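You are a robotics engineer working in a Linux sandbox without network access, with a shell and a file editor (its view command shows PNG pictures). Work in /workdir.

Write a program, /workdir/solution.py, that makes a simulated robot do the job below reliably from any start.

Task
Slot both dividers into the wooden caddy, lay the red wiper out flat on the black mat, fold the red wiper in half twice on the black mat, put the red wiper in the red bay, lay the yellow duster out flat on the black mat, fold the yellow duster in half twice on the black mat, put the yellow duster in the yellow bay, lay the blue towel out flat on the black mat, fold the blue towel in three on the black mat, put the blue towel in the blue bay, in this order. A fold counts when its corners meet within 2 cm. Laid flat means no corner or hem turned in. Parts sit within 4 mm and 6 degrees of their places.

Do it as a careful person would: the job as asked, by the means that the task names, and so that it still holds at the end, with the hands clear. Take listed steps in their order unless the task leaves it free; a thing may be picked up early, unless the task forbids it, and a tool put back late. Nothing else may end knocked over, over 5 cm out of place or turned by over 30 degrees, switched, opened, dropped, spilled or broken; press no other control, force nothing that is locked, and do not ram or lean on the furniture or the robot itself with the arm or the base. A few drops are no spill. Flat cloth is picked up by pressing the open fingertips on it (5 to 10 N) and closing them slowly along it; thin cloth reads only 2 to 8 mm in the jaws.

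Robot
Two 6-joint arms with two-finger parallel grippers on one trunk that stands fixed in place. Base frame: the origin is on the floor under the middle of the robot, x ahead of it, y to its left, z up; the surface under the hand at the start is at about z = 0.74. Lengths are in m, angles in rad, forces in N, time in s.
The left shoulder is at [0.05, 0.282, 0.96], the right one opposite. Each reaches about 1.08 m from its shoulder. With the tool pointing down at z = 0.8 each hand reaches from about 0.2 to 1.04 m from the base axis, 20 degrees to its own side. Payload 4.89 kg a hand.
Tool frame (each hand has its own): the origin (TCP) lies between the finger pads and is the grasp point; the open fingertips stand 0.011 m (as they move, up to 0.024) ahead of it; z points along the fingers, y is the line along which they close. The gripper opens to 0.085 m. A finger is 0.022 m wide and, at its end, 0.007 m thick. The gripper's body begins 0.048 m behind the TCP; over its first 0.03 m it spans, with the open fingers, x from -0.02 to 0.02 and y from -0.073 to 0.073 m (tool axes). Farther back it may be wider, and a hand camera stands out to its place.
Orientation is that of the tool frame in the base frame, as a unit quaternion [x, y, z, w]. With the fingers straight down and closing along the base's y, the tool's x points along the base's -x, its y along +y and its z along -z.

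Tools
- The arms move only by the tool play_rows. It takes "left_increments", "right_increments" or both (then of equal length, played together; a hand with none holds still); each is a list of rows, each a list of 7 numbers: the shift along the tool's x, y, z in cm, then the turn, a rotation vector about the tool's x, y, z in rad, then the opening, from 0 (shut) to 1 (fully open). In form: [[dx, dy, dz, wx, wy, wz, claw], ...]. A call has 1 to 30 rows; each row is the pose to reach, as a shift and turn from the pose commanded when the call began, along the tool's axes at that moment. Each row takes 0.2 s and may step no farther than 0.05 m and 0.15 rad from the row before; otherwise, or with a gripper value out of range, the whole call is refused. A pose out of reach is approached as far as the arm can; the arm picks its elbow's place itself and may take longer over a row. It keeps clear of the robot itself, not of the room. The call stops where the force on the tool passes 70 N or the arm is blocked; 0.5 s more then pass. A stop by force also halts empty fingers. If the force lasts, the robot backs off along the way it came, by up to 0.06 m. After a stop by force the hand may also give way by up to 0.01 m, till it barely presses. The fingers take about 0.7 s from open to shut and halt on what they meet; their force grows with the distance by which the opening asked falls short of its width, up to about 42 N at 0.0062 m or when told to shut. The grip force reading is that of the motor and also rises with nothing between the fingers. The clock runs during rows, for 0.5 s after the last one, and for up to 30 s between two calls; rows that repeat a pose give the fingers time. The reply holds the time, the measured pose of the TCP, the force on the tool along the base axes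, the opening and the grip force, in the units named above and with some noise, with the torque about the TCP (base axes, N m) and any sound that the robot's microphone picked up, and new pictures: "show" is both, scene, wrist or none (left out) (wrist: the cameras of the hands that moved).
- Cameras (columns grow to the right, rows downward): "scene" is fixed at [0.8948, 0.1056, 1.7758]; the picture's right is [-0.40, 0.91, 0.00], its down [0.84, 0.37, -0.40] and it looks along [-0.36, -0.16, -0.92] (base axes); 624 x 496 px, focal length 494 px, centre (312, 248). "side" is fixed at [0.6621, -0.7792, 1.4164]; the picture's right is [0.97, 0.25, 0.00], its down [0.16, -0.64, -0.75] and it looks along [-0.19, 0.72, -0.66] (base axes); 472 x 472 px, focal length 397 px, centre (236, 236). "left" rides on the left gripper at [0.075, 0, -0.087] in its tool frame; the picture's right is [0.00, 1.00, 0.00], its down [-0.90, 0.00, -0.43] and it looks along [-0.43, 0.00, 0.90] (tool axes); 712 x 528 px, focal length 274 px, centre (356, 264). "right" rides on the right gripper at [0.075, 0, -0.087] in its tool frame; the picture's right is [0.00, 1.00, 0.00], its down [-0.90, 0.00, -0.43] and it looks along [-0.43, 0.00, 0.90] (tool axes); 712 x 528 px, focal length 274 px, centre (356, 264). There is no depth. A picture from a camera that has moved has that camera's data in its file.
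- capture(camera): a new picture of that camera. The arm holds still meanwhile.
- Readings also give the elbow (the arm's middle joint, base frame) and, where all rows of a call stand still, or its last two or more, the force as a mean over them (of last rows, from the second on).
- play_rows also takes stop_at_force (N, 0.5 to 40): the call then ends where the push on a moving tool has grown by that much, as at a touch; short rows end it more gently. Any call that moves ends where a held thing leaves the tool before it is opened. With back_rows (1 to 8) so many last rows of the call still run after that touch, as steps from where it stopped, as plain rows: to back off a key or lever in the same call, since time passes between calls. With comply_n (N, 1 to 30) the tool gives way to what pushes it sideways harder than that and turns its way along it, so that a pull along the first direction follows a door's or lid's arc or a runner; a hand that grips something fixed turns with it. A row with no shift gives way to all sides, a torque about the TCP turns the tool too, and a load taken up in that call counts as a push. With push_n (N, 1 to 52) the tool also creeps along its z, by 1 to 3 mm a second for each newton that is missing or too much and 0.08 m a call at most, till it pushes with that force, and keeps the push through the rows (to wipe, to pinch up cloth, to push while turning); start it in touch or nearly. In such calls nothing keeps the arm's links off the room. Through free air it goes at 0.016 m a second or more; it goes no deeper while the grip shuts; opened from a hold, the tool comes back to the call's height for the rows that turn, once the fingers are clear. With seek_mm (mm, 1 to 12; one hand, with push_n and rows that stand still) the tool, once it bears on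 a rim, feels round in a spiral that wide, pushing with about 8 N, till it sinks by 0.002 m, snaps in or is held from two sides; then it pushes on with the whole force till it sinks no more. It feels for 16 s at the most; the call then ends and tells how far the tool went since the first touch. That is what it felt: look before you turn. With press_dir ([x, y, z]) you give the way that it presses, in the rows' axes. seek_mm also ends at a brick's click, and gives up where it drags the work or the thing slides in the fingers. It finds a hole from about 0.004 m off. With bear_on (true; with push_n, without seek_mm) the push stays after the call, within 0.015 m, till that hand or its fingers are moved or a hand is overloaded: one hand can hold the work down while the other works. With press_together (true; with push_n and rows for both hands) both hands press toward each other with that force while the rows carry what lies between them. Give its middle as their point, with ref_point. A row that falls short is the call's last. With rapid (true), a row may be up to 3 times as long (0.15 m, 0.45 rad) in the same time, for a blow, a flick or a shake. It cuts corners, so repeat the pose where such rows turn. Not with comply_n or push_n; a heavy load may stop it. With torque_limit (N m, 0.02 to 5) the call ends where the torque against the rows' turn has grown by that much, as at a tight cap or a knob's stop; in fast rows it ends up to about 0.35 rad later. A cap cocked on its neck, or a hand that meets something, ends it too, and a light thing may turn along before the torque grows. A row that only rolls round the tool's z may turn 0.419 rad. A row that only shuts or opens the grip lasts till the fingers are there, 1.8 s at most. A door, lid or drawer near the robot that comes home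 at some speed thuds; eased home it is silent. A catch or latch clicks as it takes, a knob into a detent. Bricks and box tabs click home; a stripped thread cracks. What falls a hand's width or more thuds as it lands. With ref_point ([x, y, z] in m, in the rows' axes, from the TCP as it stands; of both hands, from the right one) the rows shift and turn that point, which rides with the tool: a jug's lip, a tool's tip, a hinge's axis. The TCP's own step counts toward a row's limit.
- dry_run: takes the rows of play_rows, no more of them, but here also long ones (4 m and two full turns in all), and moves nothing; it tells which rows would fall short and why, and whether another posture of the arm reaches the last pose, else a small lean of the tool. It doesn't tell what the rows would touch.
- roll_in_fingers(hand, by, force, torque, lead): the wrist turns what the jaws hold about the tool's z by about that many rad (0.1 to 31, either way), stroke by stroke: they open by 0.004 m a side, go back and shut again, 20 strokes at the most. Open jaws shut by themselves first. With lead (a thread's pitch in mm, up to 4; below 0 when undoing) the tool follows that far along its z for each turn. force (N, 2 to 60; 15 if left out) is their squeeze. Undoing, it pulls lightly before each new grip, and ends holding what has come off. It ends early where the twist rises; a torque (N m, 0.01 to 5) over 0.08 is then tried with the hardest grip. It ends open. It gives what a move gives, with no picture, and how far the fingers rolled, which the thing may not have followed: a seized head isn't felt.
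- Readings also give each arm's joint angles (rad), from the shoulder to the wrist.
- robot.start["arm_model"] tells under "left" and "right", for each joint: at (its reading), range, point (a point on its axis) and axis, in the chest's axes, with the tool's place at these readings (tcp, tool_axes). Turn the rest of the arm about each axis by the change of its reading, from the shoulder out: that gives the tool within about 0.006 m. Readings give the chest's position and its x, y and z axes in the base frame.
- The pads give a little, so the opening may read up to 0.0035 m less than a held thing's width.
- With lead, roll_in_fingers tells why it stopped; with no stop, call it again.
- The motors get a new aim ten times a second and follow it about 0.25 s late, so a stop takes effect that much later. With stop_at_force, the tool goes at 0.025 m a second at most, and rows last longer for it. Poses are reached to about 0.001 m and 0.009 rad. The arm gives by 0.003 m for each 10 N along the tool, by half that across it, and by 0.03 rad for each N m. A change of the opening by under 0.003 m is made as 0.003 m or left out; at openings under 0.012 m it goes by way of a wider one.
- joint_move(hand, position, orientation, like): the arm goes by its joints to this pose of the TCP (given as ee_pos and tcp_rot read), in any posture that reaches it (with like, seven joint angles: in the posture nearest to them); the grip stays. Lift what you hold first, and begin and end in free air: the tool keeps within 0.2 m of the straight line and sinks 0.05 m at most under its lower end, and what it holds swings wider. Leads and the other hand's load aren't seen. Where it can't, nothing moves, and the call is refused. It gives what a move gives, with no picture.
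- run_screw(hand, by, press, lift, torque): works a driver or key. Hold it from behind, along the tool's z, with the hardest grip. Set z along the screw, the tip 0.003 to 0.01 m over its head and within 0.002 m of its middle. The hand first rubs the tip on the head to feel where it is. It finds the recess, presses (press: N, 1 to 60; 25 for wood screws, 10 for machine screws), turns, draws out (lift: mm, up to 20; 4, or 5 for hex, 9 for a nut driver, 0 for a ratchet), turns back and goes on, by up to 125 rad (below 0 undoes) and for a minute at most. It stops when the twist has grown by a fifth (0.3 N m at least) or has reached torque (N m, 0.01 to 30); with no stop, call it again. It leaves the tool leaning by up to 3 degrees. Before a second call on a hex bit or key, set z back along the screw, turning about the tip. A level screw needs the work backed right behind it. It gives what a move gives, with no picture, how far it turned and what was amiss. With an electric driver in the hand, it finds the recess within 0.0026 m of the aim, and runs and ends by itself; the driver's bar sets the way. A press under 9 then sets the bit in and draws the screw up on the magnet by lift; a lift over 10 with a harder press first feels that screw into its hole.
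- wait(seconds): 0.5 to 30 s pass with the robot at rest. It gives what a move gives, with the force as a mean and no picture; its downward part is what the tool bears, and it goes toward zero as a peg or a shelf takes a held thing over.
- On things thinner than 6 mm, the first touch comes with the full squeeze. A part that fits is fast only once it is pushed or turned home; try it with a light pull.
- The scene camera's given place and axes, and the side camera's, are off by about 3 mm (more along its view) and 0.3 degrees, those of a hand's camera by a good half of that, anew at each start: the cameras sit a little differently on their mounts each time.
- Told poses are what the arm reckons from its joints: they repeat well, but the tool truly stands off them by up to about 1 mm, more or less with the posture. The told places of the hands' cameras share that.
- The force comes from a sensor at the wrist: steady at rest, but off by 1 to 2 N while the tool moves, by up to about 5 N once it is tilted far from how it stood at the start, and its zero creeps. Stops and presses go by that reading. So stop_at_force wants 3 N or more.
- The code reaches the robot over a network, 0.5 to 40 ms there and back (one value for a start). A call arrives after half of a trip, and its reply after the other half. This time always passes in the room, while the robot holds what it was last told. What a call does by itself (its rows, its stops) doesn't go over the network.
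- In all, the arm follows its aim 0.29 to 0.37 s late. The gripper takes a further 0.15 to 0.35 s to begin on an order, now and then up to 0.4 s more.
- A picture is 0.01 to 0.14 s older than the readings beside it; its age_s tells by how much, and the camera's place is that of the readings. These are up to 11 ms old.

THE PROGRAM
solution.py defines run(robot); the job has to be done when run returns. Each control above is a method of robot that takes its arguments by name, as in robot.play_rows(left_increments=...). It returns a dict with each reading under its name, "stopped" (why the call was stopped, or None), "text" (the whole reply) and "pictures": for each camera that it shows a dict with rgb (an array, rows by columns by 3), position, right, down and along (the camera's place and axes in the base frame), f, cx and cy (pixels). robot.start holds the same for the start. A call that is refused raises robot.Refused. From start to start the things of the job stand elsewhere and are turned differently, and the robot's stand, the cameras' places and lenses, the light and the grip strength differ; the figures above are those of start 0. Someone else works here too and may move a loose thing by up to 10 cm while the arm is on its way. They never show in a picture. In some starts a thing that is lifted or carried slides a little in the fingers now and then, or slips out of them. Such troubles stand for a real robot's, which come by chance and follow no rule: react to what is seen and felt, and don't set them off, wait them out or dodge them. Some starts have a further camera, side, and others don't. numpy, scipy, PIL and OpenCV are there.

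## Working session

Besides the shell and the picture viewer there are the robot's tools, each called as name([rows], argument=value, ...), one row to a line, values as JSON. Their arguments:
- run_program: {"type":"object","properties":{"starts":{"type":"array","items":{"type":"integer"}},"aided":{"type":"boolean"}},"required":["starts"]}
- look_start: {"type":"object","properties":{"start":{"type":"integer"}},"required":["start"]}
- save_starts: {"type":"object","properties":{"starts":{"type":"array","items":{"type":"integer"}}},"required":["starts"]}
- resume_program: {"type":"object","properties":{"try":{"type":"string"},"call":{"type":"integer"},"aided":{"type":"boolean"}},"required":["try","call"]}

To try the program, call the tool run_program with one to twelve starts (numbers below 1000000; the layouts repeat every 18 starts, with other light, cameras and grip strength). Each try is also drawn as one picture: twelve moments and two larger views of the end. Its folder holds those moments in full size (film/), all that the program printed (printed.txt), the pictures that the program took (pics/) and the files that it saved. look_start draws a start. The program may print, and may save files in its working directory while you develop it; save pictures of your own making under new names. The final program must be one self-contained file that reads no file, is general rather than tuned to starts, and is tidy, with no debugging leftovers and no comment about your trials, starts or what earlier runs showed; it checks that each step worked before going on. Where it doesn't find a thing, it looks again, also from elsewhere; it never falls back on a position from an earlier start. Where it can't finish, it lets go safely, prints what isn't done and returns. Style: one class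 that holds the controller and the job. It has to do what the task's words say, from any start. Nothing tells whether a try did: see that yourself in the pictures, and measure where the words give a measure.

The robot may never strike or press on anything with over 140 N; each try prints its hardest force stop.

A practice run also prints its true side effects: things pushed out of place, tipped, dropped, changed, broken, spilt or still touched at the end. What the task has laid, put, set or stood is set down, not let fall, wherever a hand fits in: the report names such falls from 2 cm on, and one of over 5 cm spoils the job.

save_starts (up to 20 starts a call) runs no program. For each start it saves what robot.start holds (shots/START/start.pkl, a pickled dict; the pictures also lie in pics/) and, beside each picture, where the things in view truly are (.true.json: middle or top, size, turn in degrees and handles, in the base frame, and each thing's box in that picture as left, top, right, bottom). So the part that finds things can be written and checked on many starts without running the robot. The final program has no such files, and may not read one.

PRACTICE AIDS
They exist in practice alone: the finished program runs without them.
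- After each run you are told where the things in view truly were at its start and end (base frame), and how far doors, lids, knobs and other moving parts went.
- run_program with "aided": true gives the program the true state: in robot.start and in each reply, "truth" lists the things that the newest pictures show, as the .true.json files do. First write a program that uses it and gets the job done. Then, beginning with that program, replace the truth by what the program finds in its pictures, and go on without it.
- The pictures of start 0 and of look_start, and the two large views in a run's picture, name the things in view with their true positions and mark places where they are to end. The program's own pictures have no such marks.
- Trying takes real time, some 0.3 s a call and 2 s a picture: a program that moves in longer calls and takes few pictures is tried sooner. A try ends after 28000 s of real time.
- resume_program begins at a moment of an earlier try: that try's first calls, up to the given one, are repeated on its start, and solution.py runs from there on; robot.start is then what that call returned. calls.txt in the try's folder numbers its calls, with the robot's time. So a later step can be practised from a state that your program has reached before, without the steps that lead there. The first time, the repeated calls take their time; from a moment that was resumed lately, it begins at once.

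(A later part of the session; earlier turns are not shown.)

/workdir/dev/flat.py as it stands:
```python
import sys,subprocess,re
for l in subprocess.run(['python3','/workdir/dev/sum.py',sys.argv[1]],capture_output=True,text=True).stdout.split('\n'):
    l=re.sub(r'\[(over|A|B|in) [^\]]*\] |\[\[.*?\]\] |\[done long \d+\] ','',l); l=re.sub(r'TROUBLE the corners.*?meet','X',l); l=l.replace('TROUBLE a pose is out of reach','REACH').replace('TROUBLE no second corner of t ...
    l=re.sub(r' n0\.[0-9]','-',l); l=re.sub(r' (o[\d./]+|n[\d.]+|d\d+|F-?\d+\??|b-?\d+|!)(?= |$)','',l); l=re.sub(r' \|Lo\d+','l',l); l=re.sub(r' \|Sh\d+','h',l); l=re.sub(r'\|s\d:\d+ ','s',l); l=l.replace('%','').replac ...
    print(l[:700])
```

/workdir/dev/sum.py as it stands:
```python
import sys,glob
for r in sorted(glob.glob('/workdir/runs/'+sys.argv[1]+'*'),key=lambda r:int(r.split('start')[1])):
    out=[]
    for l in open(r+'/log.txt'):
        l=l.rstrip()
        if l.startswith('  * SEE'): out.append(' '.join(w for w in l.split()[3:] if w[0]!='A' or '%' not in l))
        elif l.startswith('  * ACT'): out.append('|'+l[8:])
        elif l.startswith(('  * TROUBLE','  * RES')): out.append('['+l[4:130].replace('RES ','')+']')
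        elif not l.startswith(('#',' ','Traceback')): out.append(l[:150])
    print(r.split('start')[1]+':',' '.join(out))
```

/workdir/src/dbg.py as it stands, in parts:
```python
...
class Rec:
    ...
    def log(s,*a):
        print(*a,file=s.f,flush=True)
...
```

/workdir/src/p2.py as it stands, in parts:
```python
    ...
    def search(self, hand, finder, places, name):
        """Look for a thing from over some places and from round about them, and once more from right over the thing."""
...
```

```bash
cd /workdir; cat > dev/pin.py <<'E'
import sys,glob,re,numpy as np
for run in sys.argv[1:]:
  for r in sorted(glob.glob(f'/workdir/runs/{run}*'),key=lambda r:int(r.split('start')[1])):
    L=open(r+'/log.txt').read().split('\n')
    for i,l in enumerate(L):
        if not l.startswith('  * RES flat'): continue
        t=[x for x in L[:i] if x.startswith('  * truth')][-1]; col=t.split()[2]; T=np.array(eval(t[t.index('[['):]))
        if col=='blue': continue
        j=next((j for j in range(i,min(i+12,len(L))) if "'push_n': 6" in L[j]),None)
        if j is None: continue
        P=[np.array(eval(x)) for x in re.findall(r'[LR] (\[[^\]]*\]) F',L[j-1])]; P2=[np.array(eval(x)) for x in re.findall(r'[LR] (\[[^\]]*\]) F',L[j])]; O=re.findall(r' o([\d.]+)',L[j+1])
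        if len(P)<2 or len(O)<2: continue
        air=next((x for x in L[j:j+14] if 'FOLD air' in x),'').split()[3:]; q=next((x for x in L[j:j+40] if 'FOLD Q' in x),None)
        w=re.search(r'Q\d+/(\d+)/\d+/(\d+)',q).groups() if q else '??'
        o=np.argsort(-T[:,1]); s=f'{r[14:]:12s} {col[0]}'
        for h,(idx,sg) in enumerate(((o[:2],1),(o[2:],-1))):
            a,b=T[idx][np.argsort(T[idx][:,0])]; u=(b-a)[:2]; n=np.linalg.norm(u); u/=n; d=P[h][:2]-(a+b)[:2]/2
            s+=f" | len{n*1000:.0f} dx{d@u*1000:+.1f} in{-sg*(d@[-u[1],u[0]])*1000:.0f} dz{(P2[h][2]-P[h][2])*1000:.1f} o{O[h]} w{w[h]} {air[h] if len(air)>1 else '':8s}"
        print(s)
E
python3 dev/pin.py 078 102 111 112
```

```text
078_start1   y | len255 dx-1.2 in17 dz3.5 o2.0 w129 01:1,2   | len257 dx+0.1 in10 dz2.6 o2.3 w126 32:0,1  
078_start6   r | len251 dx+2.5 in12 dz1.2 o3.2 w117 03:2,-1  | len255 dx-0.4 in14 dz2.6 o4.0 w121 12:-2,2 
078_start9   r | len255 dx-0.7 in13 dz2.7 o2.8 w129 01:3,-1  | len254 dx+2.8 in17 dz2.8 o2.8 w128 32:2,-1 
078_start15  r | len254 dx+3.8 in16 dz2.8 o2.8 w127 01:0,5   | len255 dx+1.3 in11 dz2.1 o2.8 w128 32:5,3  
078_start16  y | len255 dx+0.5 in14 dz1.9 o2.5 w114 03:2,-2  | len253 dx+0.7 in18 dz1.9 o2.8 w115 12:0,3  
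102_start18  y | len253 dx+0.7 in16 dz2.9 o15.5 w124 01:2,1   | len253 dx+1.7 in14 dz3.1 o18.1 w126 32:0,0  
102_start19  y | len251 dx-0.5 in12 dz2.6 o17.1 w134 01:0,-2  | len258 dx-0.3 in17 dz2.7 o16.5 w125 32:-16,-6
102_start20  y | len256 dx+0.9 in15 dz2.1 o16.8 w125 03:2,-2  | len250 dx-0.0 in13 dz2.1 o16.8 w131 12:6,-3 
102_start28  r | len254 dx-1.4 in12 dz3.2 o15.6 w118 03:1,-2  | len255 dx-1.9 in15 dz2.4 o18.5 w120 12:-2,-5
102_start29  y | len249 dx+2.9 in17 dz1.8 o18.1 w135 03:21,-9 | len253 dx+8.1 in12 dz3.0 o18.8 w140 12:34,-8
102_start32  r | len256 dx-0.1 in17 dz2.9 o17.1 w120 03:5,-2  | len249 dx-0.8 in15 dz2.6 o18.0 w120 12:-5,1 
111_start0   r | len249 dx+1.8 in12 dz3.3 o3.6 w106 L11,-11  | len254 dx+1.3 in13 dz2.8 o3.2 w123 R-1,5   
111_start1   r | len251 dx+0.8 in16 dz3.4 o2.9 w130 L-1,3    | len253 dx+3.3 in10 dz2.4 o2.9 w126 R4,-1   
111_start1   y | len250 dx+1.0 in15 dz3.3 o3.2 w114 L-4,-1   | len257 dx+0.0 in13 dz1.7 o2.9 w118 R-3,-2  
111_start2   r | len254 dx+2.4 in13 dz2.3 o3.7 w114 L-4,5    | len255 dx+0.2 in13 dz3.9 o3.7 w119 R0,-1   
111_start3   r | len251 dx-1.5 in16 dz2.5 o2.4 w130 L3,-2    | len256 dx-0.4 in12 dz3.1 o2.8 w128 R4,1    
111_start3   y | len253 dx+1.0 in11 dz2.2 o2.4 w128 L3,1     | len256 dx+2.1 in14 dz2.1 o2.1 w128 R-1,-3  
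111_start5   r | len255 dx-1.7 in13 dz3.3 o2.3 w130 L-4,3    | len253 dx+2.4 in13 dz2.9 o2.3 w127 R2,2    
111_start5   y | len252 dx+4.2 in12 dz3.0 o7.6 w132 L-24,-10 | len253 dx+3.0 in15 dz2.5 o2.3 w130 R-2,-7  
111_start7   r | len255 dx-0.2 in14 dz1.8 o2.8 w137 L-1,-3   | len256 dx+1.2 in12 dz1.2 o3.6 w113 R-4,-1  
111_start7   r | len252 dx+1.1 in12 dz3.6 o3.6 w113 L-1,4    | len253 dx+0.6 in13 dz2.1 o2.8 w135 R-1,-3  
111_start8   r | len251 dx+1.8 in14 dz3.8 o3.5 w115 L4,-4    | len252 dx-0.7 in12 dz3.3 o2.4 w135 R-5,-8  
111_start10  r | len255 dx-2.6 in10 dz2.8 o2.9 w130 L0,-1    | len254 dx-1.1 in12 dz4.0 o2.4 w129 R1,-2   
111_start12  r | len254 dx+0.0 in12 dz2.9 o3.0 w134 L2,1     | len255 dx-0.6 in14 dz3.0 o3.7 w113 R-5,-7  
111_start12  r | len251 dx+1.7 in13 dz3.0 o3.3 w115 L-4,-1   | len253 dx+0.2 in15 dz2.8 o3.0 w135 R-3,1   
111_start14  r | len254 dx+1.3 in13 dz2.9 o2.9 w129 L5,1     | len256 dx+0.5 in13 dz2.7 o2.9 w131 R-2,-4  
111_start17  r | len256 dx-2.6 in14 dz4.2 o3.2 w114 L6,3     | len255 dx-3.7 in12 dz3.3 o2.9 w114 R0,-1   
112_start36  r | len249 dx+0.9 in18 dz2.5 o2.7 w127 L2,-3    | len242 dx+7.9 in8 dz1.7 o9.5 w130 R-24,-1 
112_start36  r | len251 dx+0.2 in15 dz1.7 o2.7 w128 L-7,-6   | len246 dx+8.3 in5 dz0.4 o2.5 w128 R-16,-18
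112_start38  r | len254 dx+0.6 in10 dz1.0 o2.9 w128 L-1,5    | len253 dx+1.4 in16 dz1.9 o7.9 w130 R-9,5   
112_start38  y | len255 dx+0.7 in11 dz1.1 o2.4 w130 L-2,5    | len253 dx+1.6 in15 dz0.5 o2.9 w119 R7,-1   
112_start38  y | len248 dx+3.6 in12 dz1.5 o1.9 w127 L-2,6    | len252 dx+4.4 in15 dz1.1 o1.9 w130 R21,-4  
112_start38  y | len250 dx-0.3 in17 dz2.1 o6.5 w129 L9,9     | len256 dx+1.2 in10 dz1.2 o2.4 w130 R11,2   
112_start40  r | len256 dx-0.1 in13 dz1.7 o2.7 w129 L0,5     | len251 dx+2.0 in15 dz1.9 o2.3 w128 R5,2    
112_start40  y | len257 dx-0.0 in12 dz2.0 o1.9 w129 L13,13   | len256 dx-2.2 in15 dz1.8 o1.9 w125 R-5,-14 
112_start40  y | len254 dx-3.4 in9 dz1.3 o8.4 w133 L15,13   | len252 dx-0.8 in17 dz1.4 o2.3 w120 R2,-16  
112_start40  y | len252 dx+1.6 in11 dz1.0 o8.0 w136 L15,11   | len257 dx+3.2 in16 dz1.2 o2.3 w116 R1,9    
112_start42  r | len255 dx-1.5 in16 dz2.0 o2.4 w131 L2,5     | len254 dx-0.7 in13 dz2.1 o3.6 w115 R-1,-1  
112_start42  r | len256 dx+1.3 in15 dz2.3 o8.8 w135 L-13,-7  | len257 dx+0.7 in12 dz1.7 o3.2 w116 R-1,2   
112_start43  r | len254 dx-2.0 in14 dz0.7 o2.5 w127 L1,10    | len256 dx-1.7 in12 dz1.4 o9.4 w128 R12,-9  
112_start43  r | len256 dx-3.8 in12 dz1.5 o8.6 w135 L18,9    | len256 dx-0.2 in13 dz1.8 o4.0 w119 R-1,11  
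112_start44  r | len253 dx+1.5 in16 dz2.1 o8.5 w133 L11,6    | len256 dx+3.6 in12 dz2.3 o8.5 w130 R-16,-1 
112_start44  r | len249 dx+0.0 in15 dz2.5 o8.0 w126 L-9,6    | len254 dx+0.5 in14 dz2.1 o2.7 w131 R-4,5   
112_start45  r | len244 dx-7.6 in6 dz3.4 o2.3 w125 L-12,5   | len255 dx+0.1 in14 dz2.5 o2.3 w126 R-2,0   
112_start45  r | len251 dx+3.2 in13 dz0.9 o4.0 w114 L-7,-3   | len245 dx-4.3 in8 dz1.7 o4.0 w116 R-8,-8  
112_start47  r | len256 dx+1.9 in11 dz2.3 o3.2 w115 L7,0     | len253 dx+1.3 in17 dz1.9 o3.2 w115 R0,-1   
112_start47  r | len254 dx+0.5 in14 dz1.6 o3.2 w112 L4,2     | len255 dx-1.1 in15 dz1.5 o3.2 w118 R-1,-6  
112_start47  r | len256 dx-0.1 in13 dz1.0 o3.2 w125 L2,4     | len252 dx+1.5 in17 dz1.9 o2.7 w129 R-9,2   
112_start49  r | len254 dx+2.3 in14 dz1.6 o2.3 w132 L0,-4    | len255 dx+0.8 in12 dz1.7 o3.0 w116 R-3,-14 
112_start51  r | len251 dx+1.0 in15 dz1.8 o3.5 w116 L-1,6    | len257 dx+1.0 in14 dz1.6 o8.0 w136 R-13,8  
112_start51  r | len249 dx-2.7 in18 dz1.7 o2.4 w134 L-1,3    | len254 dx+2.1 in10 dz1.5 o3.5 w113 R2,5    
112_start52  r | len253 dx+1.3 in15 dz2.0 o3.6 w139 L-27,-25 | len256 dx+0.5 in14 dz1.7 o2.4 w123 R-18,-17
112_start52  r | len250 dx+1.5 in16 dz1.6 o2.4 w127 L-5,4    | len253 dx+1.9 in12 dz1.8 o3.6 w129 R9,3    
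112_start52  r | len247 dx+0.6 in13 dz2.0 o2.8 w131 L-4,3    | len255 dx+3.6 in13 dz1.4 o2.4 w119 R2,-12  
112_start53  r | len246 dx+1.6 in14 dz2.2 o3.5 w112 L-4,-7   | len255 dx-2.2 in16 dz1.2 o2.4 w132 R-10,9  
112_start53  r | len251 dx+0.5 in13 dz1.4 o3.2 w114 L-2,0    | len256 dx-1.2 in16 dz0.5 o3.5 w116 R-2,-4  
112_start53  r | len251 dx+0.3 in12 dz2.3 o2.8 w127 L8,-6    | len252 dx-0.0 in17 dz2.5 o2.8 w127 R-3,-1  
```

```bash
cd /workdir; cat > dev/pin2.py <<'E'
import sys,glob,re,numpy as np,collections
G=collections.defaultdict(list)
for run in sys.argv[1:]:
  for r in sorted(glob.glob(f'/workdir/runs/{run}*'),key=lambda r:int(r.split('start')[1])):
    L=open(r+'/log.txt').read().split('\n'); seen=collections.Counter()
    for i,l in enumerate(L):
        if not l.startswith('  * RES flat'): continue
        t=[x for x in L[:i] if x.startswith('  * truth')][-1]; col=t.split()[2]; T=np.array(eval(t[t.index('[['):])); seen[col]+=1
        if col=='blue': continue
        q=next((x for x in L[i:i+50] if 'FOLD Q' in x),None)
        if not q: continue
        w=list(map(int,re.search(r'Q\d+/(\d+)/\d+/(\d+)',q).groups())); o=re.search(r' o([\d.]+)/([\d.]+)',q); o=list(map(float,o.groups()))
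        u,v=(T[1]-T[0])[:2],(T[3]-T[0])[:2]; face='up' if u[0]*v[1]-u[1]*v[0]>0 else 'dn'; ax='01' if abs(u[0])>abs(u[1]) else '03'
        G[ax,face].append(f"{run[1:]}.{r.split('start')[1]}{col[0]}{seen[col]}:"+''.join('J' if y>6 else 'M' if x<122 else '-' for x,y in zip(w,o)))
for k in sorted(G): print(k,' '.join(G[k]))
E
python3 dev/pin2.py 078 102 111 112
```

```text
('01', 'dn') 02.19y1:-- 11.12r1:-M 11.12r2:M- 12.38y1:-M 12.38y2:-- 12.40y1:-- 12.40y2:JM 12.42r1:-M 12.42r2:JM 12.45r2:MM 12.47r2:MM 12.52r1:-- 12.52r3:-M 12.53r1:M- 12.53r2:MM
('01', 'up') 78.1y1:-- 78.9r1:-- 78.15r1:-- 02.18y1:-- 11.3y1:-- 11.5r1:-- 11.7r1:-M 11.7r2:M- 11.10r1:-- 11.14r1:-- 12.36r1:-J 12.38r1:-J 12.43r1:-J 12.44r1:JJ 12.45r1:-- 12.53r3:--
('03', 'dn') 11.1r1:-- 11.3r1:-- 12.36r2:-- 12.38y3:J- 12.40r1:-- 12.40y3:JM 12.47r3:-- 12.51r2:-M 12.52r2:--
('03', 'up') 78.6r1:MM 78.16y1:MM 02.20y1:-- 02.28r1:MM 02.29y1:-- 02.32r1:MM 11.0r1:M- 11.1y1:MM 11.2r1:MM 11.5y1:J- 11.8r1:M- 11.17r1:MM 12.43r2:JM 12.44r2:J- 12.47r1:MM 12.49r1:-M 12.51r1:MJ
```

```bash
cd /workdir; python3 - <<'E'
import re,numpy as np
for r,n in (('077_start1',57),('102_start30',96),('030_start5',127),('030_start8',182)):
    L=open(f'runs/{r}/log.txt').read().split('\n'); i=next(i for i,l in enumerate(L) if l.startswith(f'#{n+1} '))
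    t=[x for x in L[:i] if x.startswith('  * truth')][-1]; T=np.array(eval(t[t.index('[['):])); d=T[2]-T[0]; print(r,n,L[i].split()[1],'A' if d[0]*d[1]>0 else 'B',t)
import glob
for r in sorted(glob.glob('runs/078*')+glob.glob('runs/102*')+glob.glob('runs/11[12]*')):
    L=open(r+'/log.txt').read().split('\n'); i=next((i for i,l in enumerate(L) if l.startswith('  * RES flat')),None)
    if i is None: continue
    t=[x for x in L[:i] if x.startswith('  * truth')][-1]; T=np.array(eval(t[t.index('[['):])); d=T[2]-T[0]; c=[x for x in L[:i] if x.startswith('#')][-1].split()[:2]
    if float(c[1])<290: print(r[5:],*c,t.split()[2:4],'A' if d[0]*d[1]>0 else 'B')
E
```

```text
077_start1 57 93.9 B   * truth yellow 1.0 0.752 [[0.571, -0.127, 0.745], [0.318, -0.084, 0.745], [0.357, 0.165, 0.752], [0.609, 0.126, 0.745]]
102_start30 96 176.3 A   * truth blue 0.98 0.756 [[0.646, 0.175, 0.745], [0.388, 0.183, 0.746], [0.375, -0.086, 0.751], [0.624, -0.091, 0.745]]
030_start5 127 200.3 B   * truth yellow 0.95 0.754 [[0.553, 0.019, 0.745], [0.304, 0.0, 0.747], [0.287, 0.243, 0.748], [0.539, 0.265, 0.745]]
030_start8 182 278.2 B   * truth red 0.95 0.754 [[0.392, 0.269, 0.745], [0.646, 0.266, 0.753], [0.651, 0.028, 0.751], [0.405, 0.017, 0.745]]
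078_start1 #58 96.2 ['yellow', '0.99'] A
078_start15 #94 165.2 ['red', '0.99'] A
078_start16 #79 144.6 ['yellow', '1.0'] B
078_start17 #87 153.9 ['blue', '0.98'] B
078_start6 #98 170.1 ['red', '0.99'] B
078_start9 #81 134.6 ['red', '1.0'] A
102_start18 #79 126.4 ['yellow', '0.99'] A
102_start19 #110 166.7 ['yellow', '1.0'] B
102_start20 #134 215.1 ['yellow', '1.0'] B
102_start22 #91 165.3 ['blue', '1.0'] A
102_start23 #54 88.1 ['blue', '1.0'] A
102_start25 #147 244.4 ['blue', '1.0'] A
102_start28 #84 140.5 ['red', '1.0'] B
102_start29 #70 122.7 ['yellow', '0.99'] B
102_start30 #97 176.3 ['blue', '0.99'] A
111_start10 #171 279.2 ['red', '0.99'] A
111_start12 #169 283.6 ['red', '0.98'] B
111_start14 #146 246.9 ['blue', '0.99'] B
111_start17 #154 263.6 ['blue', '0.98'] A
111_start7 #166 278.5 ['blue', '1.0'] B
112_start47 #154 264.2 ['red', '0.99'] B
112_start51 #153 267.0 ['red', '0.99'] B
```

```bash
cd /workdir; ls src dev; wc -l src/p*.py; cat src/p0.py
```

```text
dev:
all.py
base.py
core.py
crop.py
dbg.py
e1.py
e10.py
e11.py
e12.py
e13.py
e14.py
e15.py
e16.py
e17.py
e18.py
e2.py
e3.py
e4.py
e5.py
e6.py
e7.py
e8.py
e9.py
ed.py
flat.py
folds.py
geo.py
hang.py
last.sh
m.png
m2.png
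m_scene0.png
m_scene1.png
m_scene2.png
mont.py
p3_old.py
pin.py
pin2.py
raw.py
rows.py
scans.py
show.py
spy.py
steady.py
sum.py
t1.py
tc.py
v.sh
x1.py
x2.py
x3.py
x4.py
x5.py
zoom.py

src:
build.py
dbg.py
e102.py
e111.py
e112.py
e20.py
e21.py
e22.py
e24.py
e25.py
e29.py
e30.py
e31.py
e32.py
e33.py
e39.py
e41.py
e43.py
e45.py
e77.py
fake.py
nil.py
p0.py
p1.py
p2.py
p3.py
p4.py
p5.py
p6.py
p8.py
p9.py
x101.py
x103.py
x108.py
x110.py
x21.py
x39.py
x43.py
x52.py
x54.py
x58.py
x60.py
x62.py
x66.py
x67.py
x68.py
x70.py
x71.py
x72.py
x75.py
x79.py
x80.py
x84.py
x85.py
x87.py
x95.py
x97.py
x98.py
  236 src/p0.py
  161 src/p1.py
  318 src/p2.py
  179 src/p3.py
  123 src/p4.py
  210 src/p5.py
  164 src/p6.py
   64 src/p8.py
   25 src/p9.py
 1480 total
"""Slot two dividers into a caddy, then lay out, fold and stow three cloths."""
import contextlib
import itertools
import re

import cv2
import numpy as np
from scipy import ndimage
from scipy.spatial.transform import Rotation

HANDS = ("left", "right")
SIDE = {"left": 1, "right": -1}
OTHER = {"left": "right", "right": "left"}
BRISK = dict(step=0.07, turn=0.3, rapid=True)   # pace for moves through free air
SWING = 5                   # rows that one swing of a hanging cloth lasts; moves of that length leave it still
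UP = np.array([0.0, 0.0, 1.0])
AHEAD = np.array([1.0, 0.0])
TABLE = 0.74                # height of the work surface
JAW = 0.085                 # full opening of a gripper
FINGERTIP = 0.024           # nearly shut fingertips stand this far ahead of the TCP
MAT_SIZE, MAT_THICKNESS = 0.33, 0.004
PINCH = 0.04                # opening with which flat cloth is pinched up
HEM_INSET = 0.016           # a finger this far in from a hem stands fully on the cloth
NARROW = 0.013              # opening with which the fingertips press and wipe
CLOTHS = {"red": (0.255, 0.255), "yellow": (0.255, 0.255), "blue": (0.255, 0.276)}
LINES = ((0, 1), (1, 2), (2, 3), (3, 0), (0, 2), (1, 3))    # the hems and diagonals of a cloth, by their corners
COLOURS = {"red": (2, 15, 0.42), "yellow": (47, 11, 0.45), "blue": (216, 16, 0.3)}  # hue, its spread, least saturation

# The caddy in its own axes, x along its long sides. Boxes are (middle x, middle y, size x, size y).
CADDY = (0, 0, 0.394, 0.324)
PATCHES = {"red": (-0.095, 0.07, 0.158, 0.142), "yellow": (0.095, 0.07, 0.158, 0.142), "blue": (0, -0.085, 0.348, 0.11)}
SLOTS = {"long": (0, -0.016, 0.372, 0.006), "short": (0, 0.0695, 0.006, 0.163)}
FLOOR, POSTS, RIM = TABLE + 0.006, TABLE + 0.04, TABLE + 0.044
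DIVIDER_HEIGHT, DIVIDER_TOP = 0.048, TABLE + 0.056      # the top of one that stands in the rest


class CaddyJob:
    """The controller and the job. A step that goes wrong raises RuntimeError and is tried again."""

    def __init__(self, robot):
        self.robot = robot
        self.state = dict(robot.start)
        self.pos, self.rot, self.gap = {}, {}, {}   # what each hand was last told
        self.unsure = set()                         # hands whose aim the robot has changed by itself
        for hand in HANDS:
            self.pos[hand], self.rot[hand] = self.measured(hand)
            self.gap[hand] = min(JAW, self.opening(hand))
            self.gap[hand] *= self.gap[hand] > 0.012  #D
        self.mat = self.caddy = None
        self.casts = {}                             # each camera's colour cast
        self.mounts = {}                            # how far each hand's camera sits from its told place, in tool axes
        self.missed = []                            # places where a pinch has just come up empty

    # ------------------------------------------------------------------ geometry

    @staticmethod
    def unit(v):
        return np.asarray(v, float) / max(np.linalg.norm(v), 1e-9)

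    @staticmethod
    def distance(a, b):
        """Distance as seen from above."""
        return float(np.hypot(a[0] - b[0], a[1] - b[1]))

    @staticmethod
    def heading(v):
        return float(np.arctan2(v[1], v[0]))

    @staticmethod
    def toward(angle):
        return np.array([np.cos(angle), np.sin(angle)])

    @staticmethod
    def left_of(v):
        return np.array([-v[1], v[0]])

    @staticmethod
    def wrap(angle, period=2 * np.pi):
        return (angle + period / 2) % period - period / 2

    @staticmethod
    def at(xy, z):
        return np.array([xy[0], xy[1], z], float)

    @staticmethod
    def spin(angle):
        return Rotation.from_rotvec(UP * angle)

    @staticmethod
    def down(yaw=0.0, pitch=0.0, roll=0.0):
        """Fingers down and closing across the heading yaw; pitch leans the wrist toward that heading."""
        return Rotation.from_euler("ZYX", [yaw, np.pi + pitch, roll])

    def yaw(self, rot):
        return self.wrap(self.heading(rot.apply([0, 1, 0])) - np.pi / 2)

    @staticmethod
    def retreat(gap):
        """How far the fingertips draw back as the fingers swing open."""
        return 0.057 - np.sqrt(0.057 ** 2 - (gap / 2 - 0.006) ** 2)

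    def tips(self, xy, z, yaw, pitch=0.0, gap=None, lean=(0, 0)):
        """The waypoint that puts the lowest edge of the fingertips at height z over xy, the wrist tilted by lean."""
        rot = Rotation.from_rotvec(self.at(self.left_of(lean), 0)) * self.down(yaw, pitch)
        edge = np.abs(rot.as_matrix()[2, :2]) @ [0.011, 0.007 + (gap or 0) / 2]
        return self.at(xy, z + edge) - rot.apply(UP * FINGERTIP), rot, gap

    # ------------------------------------------------------------------ the arms

    @staticmethod
    def arm_base(hand):
        return np.array([0.06, 0.42 * SIDE[hand], 0.96])

    def easy_yaw(self, hand, pos):
        """The yaw at which the last joint is in the middle of its range."""
        reach = np.asarray(pos[:2]) - self.arm_base(hand)[:2]
        return self.heading(reach) + SIDE[hand] * np.arcsin(min(1.0, 0.127 / np.linalg.norm(reach)))

    def unwound(self, hand, pos, yaw):
        middle = self.easy_yaw(hand, pos)
        return middle + self.wrap(yaw - middle)

    def within_twist(self, hand, pos, yaw):
        middle = self.easy_yaw(hand, pos)
        return float(np.clip(yaw, middle - 2.96, middle + 2.96))

    def wrist(self, hand, pos, rot):
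        """The three wrist joints, from the tool inward."""
        outer = pos - rot.apply(UP * 0.242)
        normal = self.at(self.left_of(self.toward(self.easy_yaw(hand, outer))), 0)
        middle = outer - 0.1 * self.unit(np.cross(rot.apply(UP), normal))
        return outer, middle, middle + SIDE[hand] * 0.127 * normal

    def reaches(self, hand, pos, rot, *_):
        outer, middle, inner = self.wrist(hand, pos, rot) - self.arm_base(hand)
        return np.linalg.norm(inner) < 0.805 and np.linalg.norm(outer) > 0.288 and min(middle[0], outer[0] - 0.05) > 0.06

    def nearest(self, hand, pos):
        """The place nearest to pos that a hand reaches with its fingers down."""
        inward = self.at(self.unit((self.arm_base(hand) - pos)[:2]), 0)
        places = (pos + inward * shift for shift in sorted(np.arange(-0.2, 0.6, 0.01), key=abs))
        return next((place for place in (pos, *places) if self.reaches(hand, place, self.down())), pos)

    def clearance(self, poses):
        """The least room between the two hands and wrists, each taken as a set of balls."""
        hand_balls = (((0, 0.045, -0.055), 0.025), ((0, -0.045, -0.055), 0.025), ((0.075, 0, -0.095), 0.028),
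                      ((-0.04, 0, -0.12), 0.03), ((0, 0, -0.12), 0.045), ((0, 0, -0.18), 0.045))
        balls = []
        for hand, (pos, rot, *_) in poses.items():
            outer, middle, inner = self.wrist(hand, pos, rot)
            balls.append([(pos + rot.apply(centre), radius) for centre, radius in hand_balls]
                         + [(outer, 0.055), (middle, 0.055), (middle + 0.3 * (middle - outer), 0.05), (inner, 0.06)])
        return min(np.linalg.norm(p - q) - r - s for (p, r), (q, s) in itertools.product(*balls))

    def measured(self, hand):
        return np.array(self.state[hand + "_ee_pos"]), Rotation.from_quat(self.state[hand + "_tcp_rot"])

    def opening(self, hand):
        return self.state[hand + "_opening"]

    def force(self, hand):
        return np.array(self.state[hand + "_wrist_force"])

    def holds(self, hand):
        return self.gap[hand] == 0 and self.opening(hand) > 0.001

    def play(self, paths, may_slip=False, **options):
        """Play rows given as (position, rotation, gap) in the base frame. True if they ended at a touch."""
        count = max(len(path) for path in paths.values())
        paths = {hand: list(path) + [path[-1]] * (count - len(path)) for hand, path in paths.items()}
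        for first in range(0, max(count - 1, 1), 29):
            rows = {}
            for hand, path in paths.items():
                back = self.rot[hand].inv()
                rows[hand + "_increments"] = [
                    np.r_[100 * back.apply(pos - self.pos[hand]), (back * rot).as_rotvec(), min(gap / JAW, 1)].tolist()
                    for pos, rot, gap in path[first:first + 30]]
            self.state.update(self.robot.play_rows(**rows, **options))
            stopped, short = self.state["stopped"] or "", False
            yielding, row = bool(stopped) or "push_n" in options, re.search(r"row (\d+)", stopped)
            last = min(first + (int(row[1]) if row else 30), count) - 1
            for hand, path in paths.items():
                self.pos[hand], self.rot[hand], self.gap[hand] = path[last]
                pos, rot = self.measured(hand)
                shift, turn = np.linalg.norm(pos - self.pos[hand]), (rot * self.rot[hand].inv()).magnitude()
                short |= shift > 0.03 or turn > 0.14
                if yielding or hand in self.unsure or shift > 0.003:
                    self.pos[hand] = pos
                if turn > 0.03:
                    self.rot[hand] = rot
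                (self.unsure.add if yielding else self.unsure.discard)(hand)
            if "left the tool" in stopped:
                if not may_slip and any(self.gap[hand] == 0 and not self.holds(hand) for hand in paths):
                    raise RuntimeError("something slipped out of the fingers")
                return self.move({hand: path[last:] for hand, path in paths.items()}, may_slip=may_slip, **options)
            if stopped and "stop_at_force" in options:
                return True
            if stopped or (short and "push_n" not in options):
                raise RuntimeError(stopped or "a pose is out of reach")
        return False

    def move(self, routes, step=0.045, turn=0.135, beat=1, **options):
        """Take each hand through its waypoints (position, rotation, gap); what is left out or None stays.

        Each leg lasts a multiple of beat rows.
        """
        paths = {hand: [] for hand in routes}
        now = {hand: (self.pos[hand], self.rot[hand], self.gap[hand]) for hand in routes}
        for leg in range(max(len(route) for route in routes.values())):
            goal, turns, count = {}, {}, 1
            for hand, route in routes.items():
                point = route[min(leg, len(route) - 1)]
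                point = (*point, None, None) if isinstance(point, tuple) else (point, None, None)
                goal[hand] = tuple(old if new is None else new for old, new in zip(now[hand], point))
                (p0, r0, _), (p1, r1, _) = now[hand], goal[hand]
                angle = self.unwound(hand, p1, self.yaw(r1)) - self.unwound(hand, p0, self.yaw(r0))
                lean = ((self.spin(angle) * r0).inv() * r1).as_rotvec()
                turns[hand] = angle, lean
                count = max(count, np.linalg.norm(p1 - p0) / step, (abs(angle) + np.linalg.norm(lean)) / turn)
            for hand in routes:
                (p0, r0, _), (p1, _, gap), (angle, lean) = now[hand], goal[hand], turns[hand]
                paths[hand] += [(p0 + (p1 - p0) * f, self.spin(angle * f) * r0 * Rotation.from_rotvec(lean * f), gap)
                                for f in np.linspace(0, 1, beat * int(np.ceil(count / beat)) + 1)[1:]]
            now = goal
        return self.play(paths, **options)

    def go(self, hand, pos=None, rot=None, gap=None, **options):
        return self.move({hand: [(pos, rot, gap)]}, **options)

    def rise(self, hands=HANDS, height=0.1):
        self.move({hand: [self.at(self.pos[hand], max(self.pos[hand][2], TABLE + height))] for hand in hands})

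    def aside(self, hand):
        """Where a hand waits while the other one works over the mat."""
        return self.mat + [0.03, SIDE[hand] * 0.38, 0.27], self.down(), JAW
```

```bash
cd /workdir; cat src/p3.py
```

```text
    # ------------------------------------------------------------------ handling cloth
    # A grip is a dict: the point to pinch, the direction "out" along which the fingers close (toward the
    # loose flap beside the ridge), and the yaw and pitch of the hand. It may also tell by how much the wrist
    # rolls toward "out", the slant at which the hand comes down, and how far it gives way as it closes,
    # so that one finger stays put.

    def surface(self, point):
        on_mat = np.abs(np.asarray(point[:2]) - self.mat[:2]).max() < MAT_SIZE / 2 + 0.02
        return self.mat[2] - (0 if on_mat else MAT_THICKNESS)

    @staticmethod
    def hem_grip(corner, side, inset=0.028):
        """The grip near a corner whose ridge runs beside the given one of its two hems."""
        along, across = corner["sides"][side], corner["sides"][1 - side]
        return dict(point=corner["point"] + along * HEM_INSET + across * inset, out=-across, give=across * PINCH / 2)

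    def stances(self, hand, grip, goal, turn, leans=(0.0,)):
        """The (cost, yaw, pitch) with which a hand can take a grip and bring it to goal, turning by turn."""
        if "yaw" in grip:
            options = [(self.unwound(hand, grip["point"], grip["yaw"]), grip["pitch"])]
        else:
            options = itertools.product(self.heading(grip["out"]) + np.pi * np.arange(-2.5, 3), leans)
        found = []
        for yaw, pitch in options:
            strain = max(abs(yaw - self.easy_yaw(hand, grip["point"])), abs(yaw + turn - self.easy_yaw(hand, goal)))
            if strain < 2.7 and all(self.reaches(hand, *self.tips(grip["point"], TABLE + z, yaw, pitch)) for z in (0, 0.07)):
                found.append((0.2 * strain + 3 * abs(pitch) + 0.3 * (pitch > 0), yaw, pitch))
        return sorted(found)

    def plan_pair(self, grips):
        """Give two grips the stances with which the hands get side by side untouched. Return the cost or None."""
        line = grips["left"]["point"] - grips["right"]["point"]
        turn, span = self.wrap(np.pi / 2 - self.heading(line)), np.linalg.norm(line)
        middle = grips["right"]["point"] + line / 2
        choices = [self.stances(hand, grips[hand], self.mat + [0, SIDE[hand] * span / 2, 0], turn, (0, -0.3, 0.3))
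                   for hand in HANDS]
        for choice in sorted(itertools.product(*choices), key=lambda pair: pair[0][0] + pair[1][0]):
            room = min(self.clearance({
                hand: self.tips(middle + SIDE[hand] * span / 2 * self.toward(self.heading(line) + turn * f),
                                TABLE, yaw + turn * f, pitch)
                for hand, (_, yaw, pitch) in zip(HANDS, choice)}) for f in (0, 0.3, 0.6, 1))
            if room > 0.022:
                for hand, (_, yaw, pitch) in zip(HANDS, choice):
                    grips[hand] = dict(grips[hand], yaw=yaw, pitch=pitch)
                return choice[0][0] + choice[1][0] + 0.2 * abs(turn)
        return None

    @staticmethod
    def middle(grips):
        return np.mean([grip["point"] for grip in grips.values()], axis=0)

    def abreast(self, first, second):
        """Grips for both hands that close across the line between two points; close together, they lean apart."""
        right, left = sorted((first, second), key=lambda point: point[1] + 0.3 * point[0])
        line = self.unit(left - right)
        pitch = -float(np.clip((0.15 + 0.02 * abs(line[0]) - self.distance(left, right)) * 4.2, 0, 0.42))
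        return {hand: dict(point=point, out=SIDE[hand] * line, pitch=pitch,
                           yaw=self.wrap(self.heading(line) - np.pi / 2) - SIDE[hand] * np.pi / 2)
                for hand, point in zip(HANDS, (left, right))}

    def hold_at(self, hand, grip, height, gap=None):
        """The waypoint for a grip at a height over the mat; the wrist leans further where the reach asks for it."""
        yaw, lean = self.within_twist(hand, grip["point"], grip["yaw"]), grip["out"] * grip.get("roll", 0)
        poses = [self.tips(grip["point"], self.mat[2] + height, yaw, grip["pitch"] + more, gap, lean)
                 for more in (0, -0.1, 0.1, -0.2, 0.2, -0.3, 0.3)]
        return next((pose for pose in poses if self.reaches(hand, *pose)), poses[0])

    def feasible(self, grips):
        poses = {hand: self.hold_at(hand, grip, 0) for hand, grip in grips.items()}
        return all(self.reaches(hand, *pose) for hand, pose in poses.items()) and self.clearance(poses) > 0.004

    def stage(self, grips):
        """Bring the hands over their grips; if one is to stand before the other, they come one by one."""
        poses = {hand: self.hold_at(hand, grips[hand], 0.11) if hand in grips else self.aside(hand) for hand in HANDS}
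        if len(grips) == 2 and abs(self.unit(poses["left"][0] - poses["right"][0])[0]) > 0.5:
            (pos, rot, _), now = poses["right"], self.pos["right"]
            clear = min(self.pos["left"][1] - 0.26, poses["left"][0][1] - 0.26, pos[1] - 0.1)
            self.move({"left": [self.pos["left"], poses["left"]],
                       "right": [np.array([now[0], min(now[1], clear), now[2]]), (np.array([pos[0], clear, pos[2]]), rot)]}, **BRISK)
        self.move({hand: [pose] for hand, pose in poses.items()}, **BRISK)

    def leave(self, hands=HANDS):
        """Open the hands, lift them off the cloth and part them. Taut cloth clings to them, so they first draw together."""
        room = self.clearance({hand: (self.pos[hand], self.rot[hand]) for hand in HANDS})
        closer = self.unit((self.pos["right"] - self.pos["left"])[:2]) * np.clip(room / 2, 0.003, 0.008) * (len(hands) - 1)
        routes = {}
        for hand in hands:
            slack = self.pos[hand] + self.at(SIDE[hand] * closer, 0.018)
            top = self.at(slack, max(slack[2], TABLE + 0.11))
            routes[hand] = [self.pos[hand] + UP * 0.01, *[(slack, None, max(self.gap[hand], 0.034))] * 3,
                            top, top + [0, -0.08 * (hand == "right"), 0.035]]
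        self.move(routes)
        line = self.unit(self.pos["right"] - self.pos["left"])
        if min(self.force(hand) @ line * SIDE[hand] for hand in HANDS) > 3:
            self.move({hand: [route[-2], *[(route[1][0] + self.at(SIDE[hand] * closer, 0), None, 0.06)] * 5, *route[-2:]]
                       for hand, route in routes.items()})

    def approach(self, grips, gap, layers=1):
        """Bring the open fingertips down to just over the cloth."""
        self.move({hand: [self.hold_at(hand, dict(grip, point=grip["point"] - grip.get("slant", 0) * height),
                                       self.surface(grip["point"]) - self.mat[2] - self.retreat(gap) + height, gap)
                          for height in (0.07, 0.015, 0.002 + 0.0012 * layers)] for hand, grip in grips.items()})

    def press(self, grips, force, stroke=0.0, gap=NARROW):
        """Press the fingertips on the cloth, and stroke outward a little if asked to."""
        self.approach(grips, gap, 2)
        shifts = [0] * 5 + [stroke / 2, stroke, stroke - 0.003, stroke - 0.003] * int(stroke > 0)
        self.play({hand: [(self.pos[hand] + self.at(grip["out"] * shift, 0), self.rot[hand], gap) for shift in shifts]
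                   for hand, grip in grips.items()}, push_n=force)

    def gather(self, grips, gap, narrowed, layers):
        """Press the open fingertips on the cloth and close them along it."""
        self.approach(grips, gap, layers)
        self.play({hand: [(self.pos[hand] + self.at(grip.get("give", (0, 0)), 0) * shut, self.rot[hand], narrowed if shut else gap)
                          for shut in (0, 0, 0, 0, 1, 1)] for hand, grip in grips.items()}, True, push_n=6)

    def lifts(self, grips):
        """Lift a little. True if all hands hold."""
        self.move({hand: [self.pos[hand] + UP * 0.02] for hand in grips}, may_slip=True)
        self.tag += ' o' + '/'.join(f'{self.opening(h) * 1000:.1f}' for h in grips)  #D
        return all(self.holds(hand) for hand in grips)

    def pinch(self, grips, gap=PINCH, layers=1):
        self.gather(grips, gap, 0.0, layers)
        return self.lifts(grips)

    def close_on(self, grips, height):
        """Stop pressing and close on gathered cloth at a height over the mat; that way its layers stay together."""
        poses = {hand: self.hold_at(hand, grip, height) for hand, grip in grips.items()}
        self.move({hand: [self.pos[hand] + UP * 0.004, pose, pose] for hand, pose in poses.items()}, may_slip=True)
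        self.move({hand: [(*pose[:2], 0.0)] * 2 for hand, pose in poses.items()}, may_slip=True)
        return self.lifts(grips)

    def release(self, grips, gap=0.05):
        """Open the fingers while they press on the cloth; the outer one draws the pinched ridge flat again."""
        self.play({hand: [(self.pos[hand], self.rot[hand], 0)] * 4 for hand in grips}, may_slip=True, push_n=5)
        gaps = np.linspace(0, gap, int(gap / 0.007))
        self.play({hand: [(self.pos[hand] + self.at(grip["out"] * wide / 2, -self.retreat(wide)), self.rot[hand], ahead)
                          for wide, ahead in zip(gaps, [*gaps[1:], gap])] for hand, grip in grips.items()})
        self.rise(grips)

    def put_back(self, grips):
        """Undo a pinch where it was made."""
        self.move({hand: [self.pos[hand] - UP * 0.016] for hand in grips}, may_slip=True)
        self.release({hand: dict(grip, out=grip["out"] * ("give" in grip)) for hand, grip in grips.items()})

    def carry(self, grips, path, **options):
        """Move the hands as one through (middle, turn, height over the mat[, roll]). Return the grips as they then are."""
        grips = {hand: dict(grip, point=(self.pos[hand] + self.rot[hand].apply(UP * FINGERTIP))[:2])
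                 for hand, grip in grips.items()}
        routes, moved = {hand: [] for hand in grips}, {}
        for (middle, turn, height, *roll), (hand, grip) in itertools.product(path, grips.items()):
            spin = self.spin(turn).as_matrix()[:2, :2]
            moved[hand] = dict(grip, point=middle + spin @ (grip["point"] - self.middle(grips)),
                               yaw=grip["yaw"] + turn, out=spin @ grip["out"], roll=sum(roll))
            routes[hand].append(self.hold_at(hand, moved[hand], height))
        self.move(routes, **options)
        return moved

    def trail(self, grips, origin, way, path, step=0.025):
        """Draw held cloth in the direction way, through (distance from origin, height over the mat, roll)."""
        grips = {hand: dict(grip, out=way) for hand, grip in grips.items()}
        return self.carry(grips, [(origin + way * along, 0, height, roll) for along, height, roll in path], step=step)

    def lift(self, grips, goal, height):
        """Lift with both hands, swinging them round each other until they are side by side."""
        start, turn = self.middle(grips), self.wrap(np.pi / 2 - self.heading(grips["left"]["point"] - grips["right"]["point"]))
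        return self.carry(grips, [(start + (goal - start) * f, turn * f, height * f ** 0.6) for f in (1 / 3, 2 / 3, 1)])

    def tauten(self, most):
        """Draw the hands apart until the cloth between them pulls, then ease off. True if it did pull."""
        pulled = self.move({hand: [self.pos[hand] + [0, SIDE[hand] * most / 2, 0]] for hand in HANDS},
                           step=0.003, stop_at_force=3)
        pull = (self.force("right") - self.force("left"))[1] / 2
        self.tag += f' d{(self.pos["left"][1] - self.pos["right"][1]) * 1000:.0f} F{pull:.0f}' + '' * pulled + '?' * (not pulled)  #D
        ease = 0.002 + 0.0005 * np.clip(pull, 0, 12)
        self.move({hand: [self.pos[hand] - [0, SIDE[hand] * ease, 0]] for hand in HANDS})
        return pulled
```

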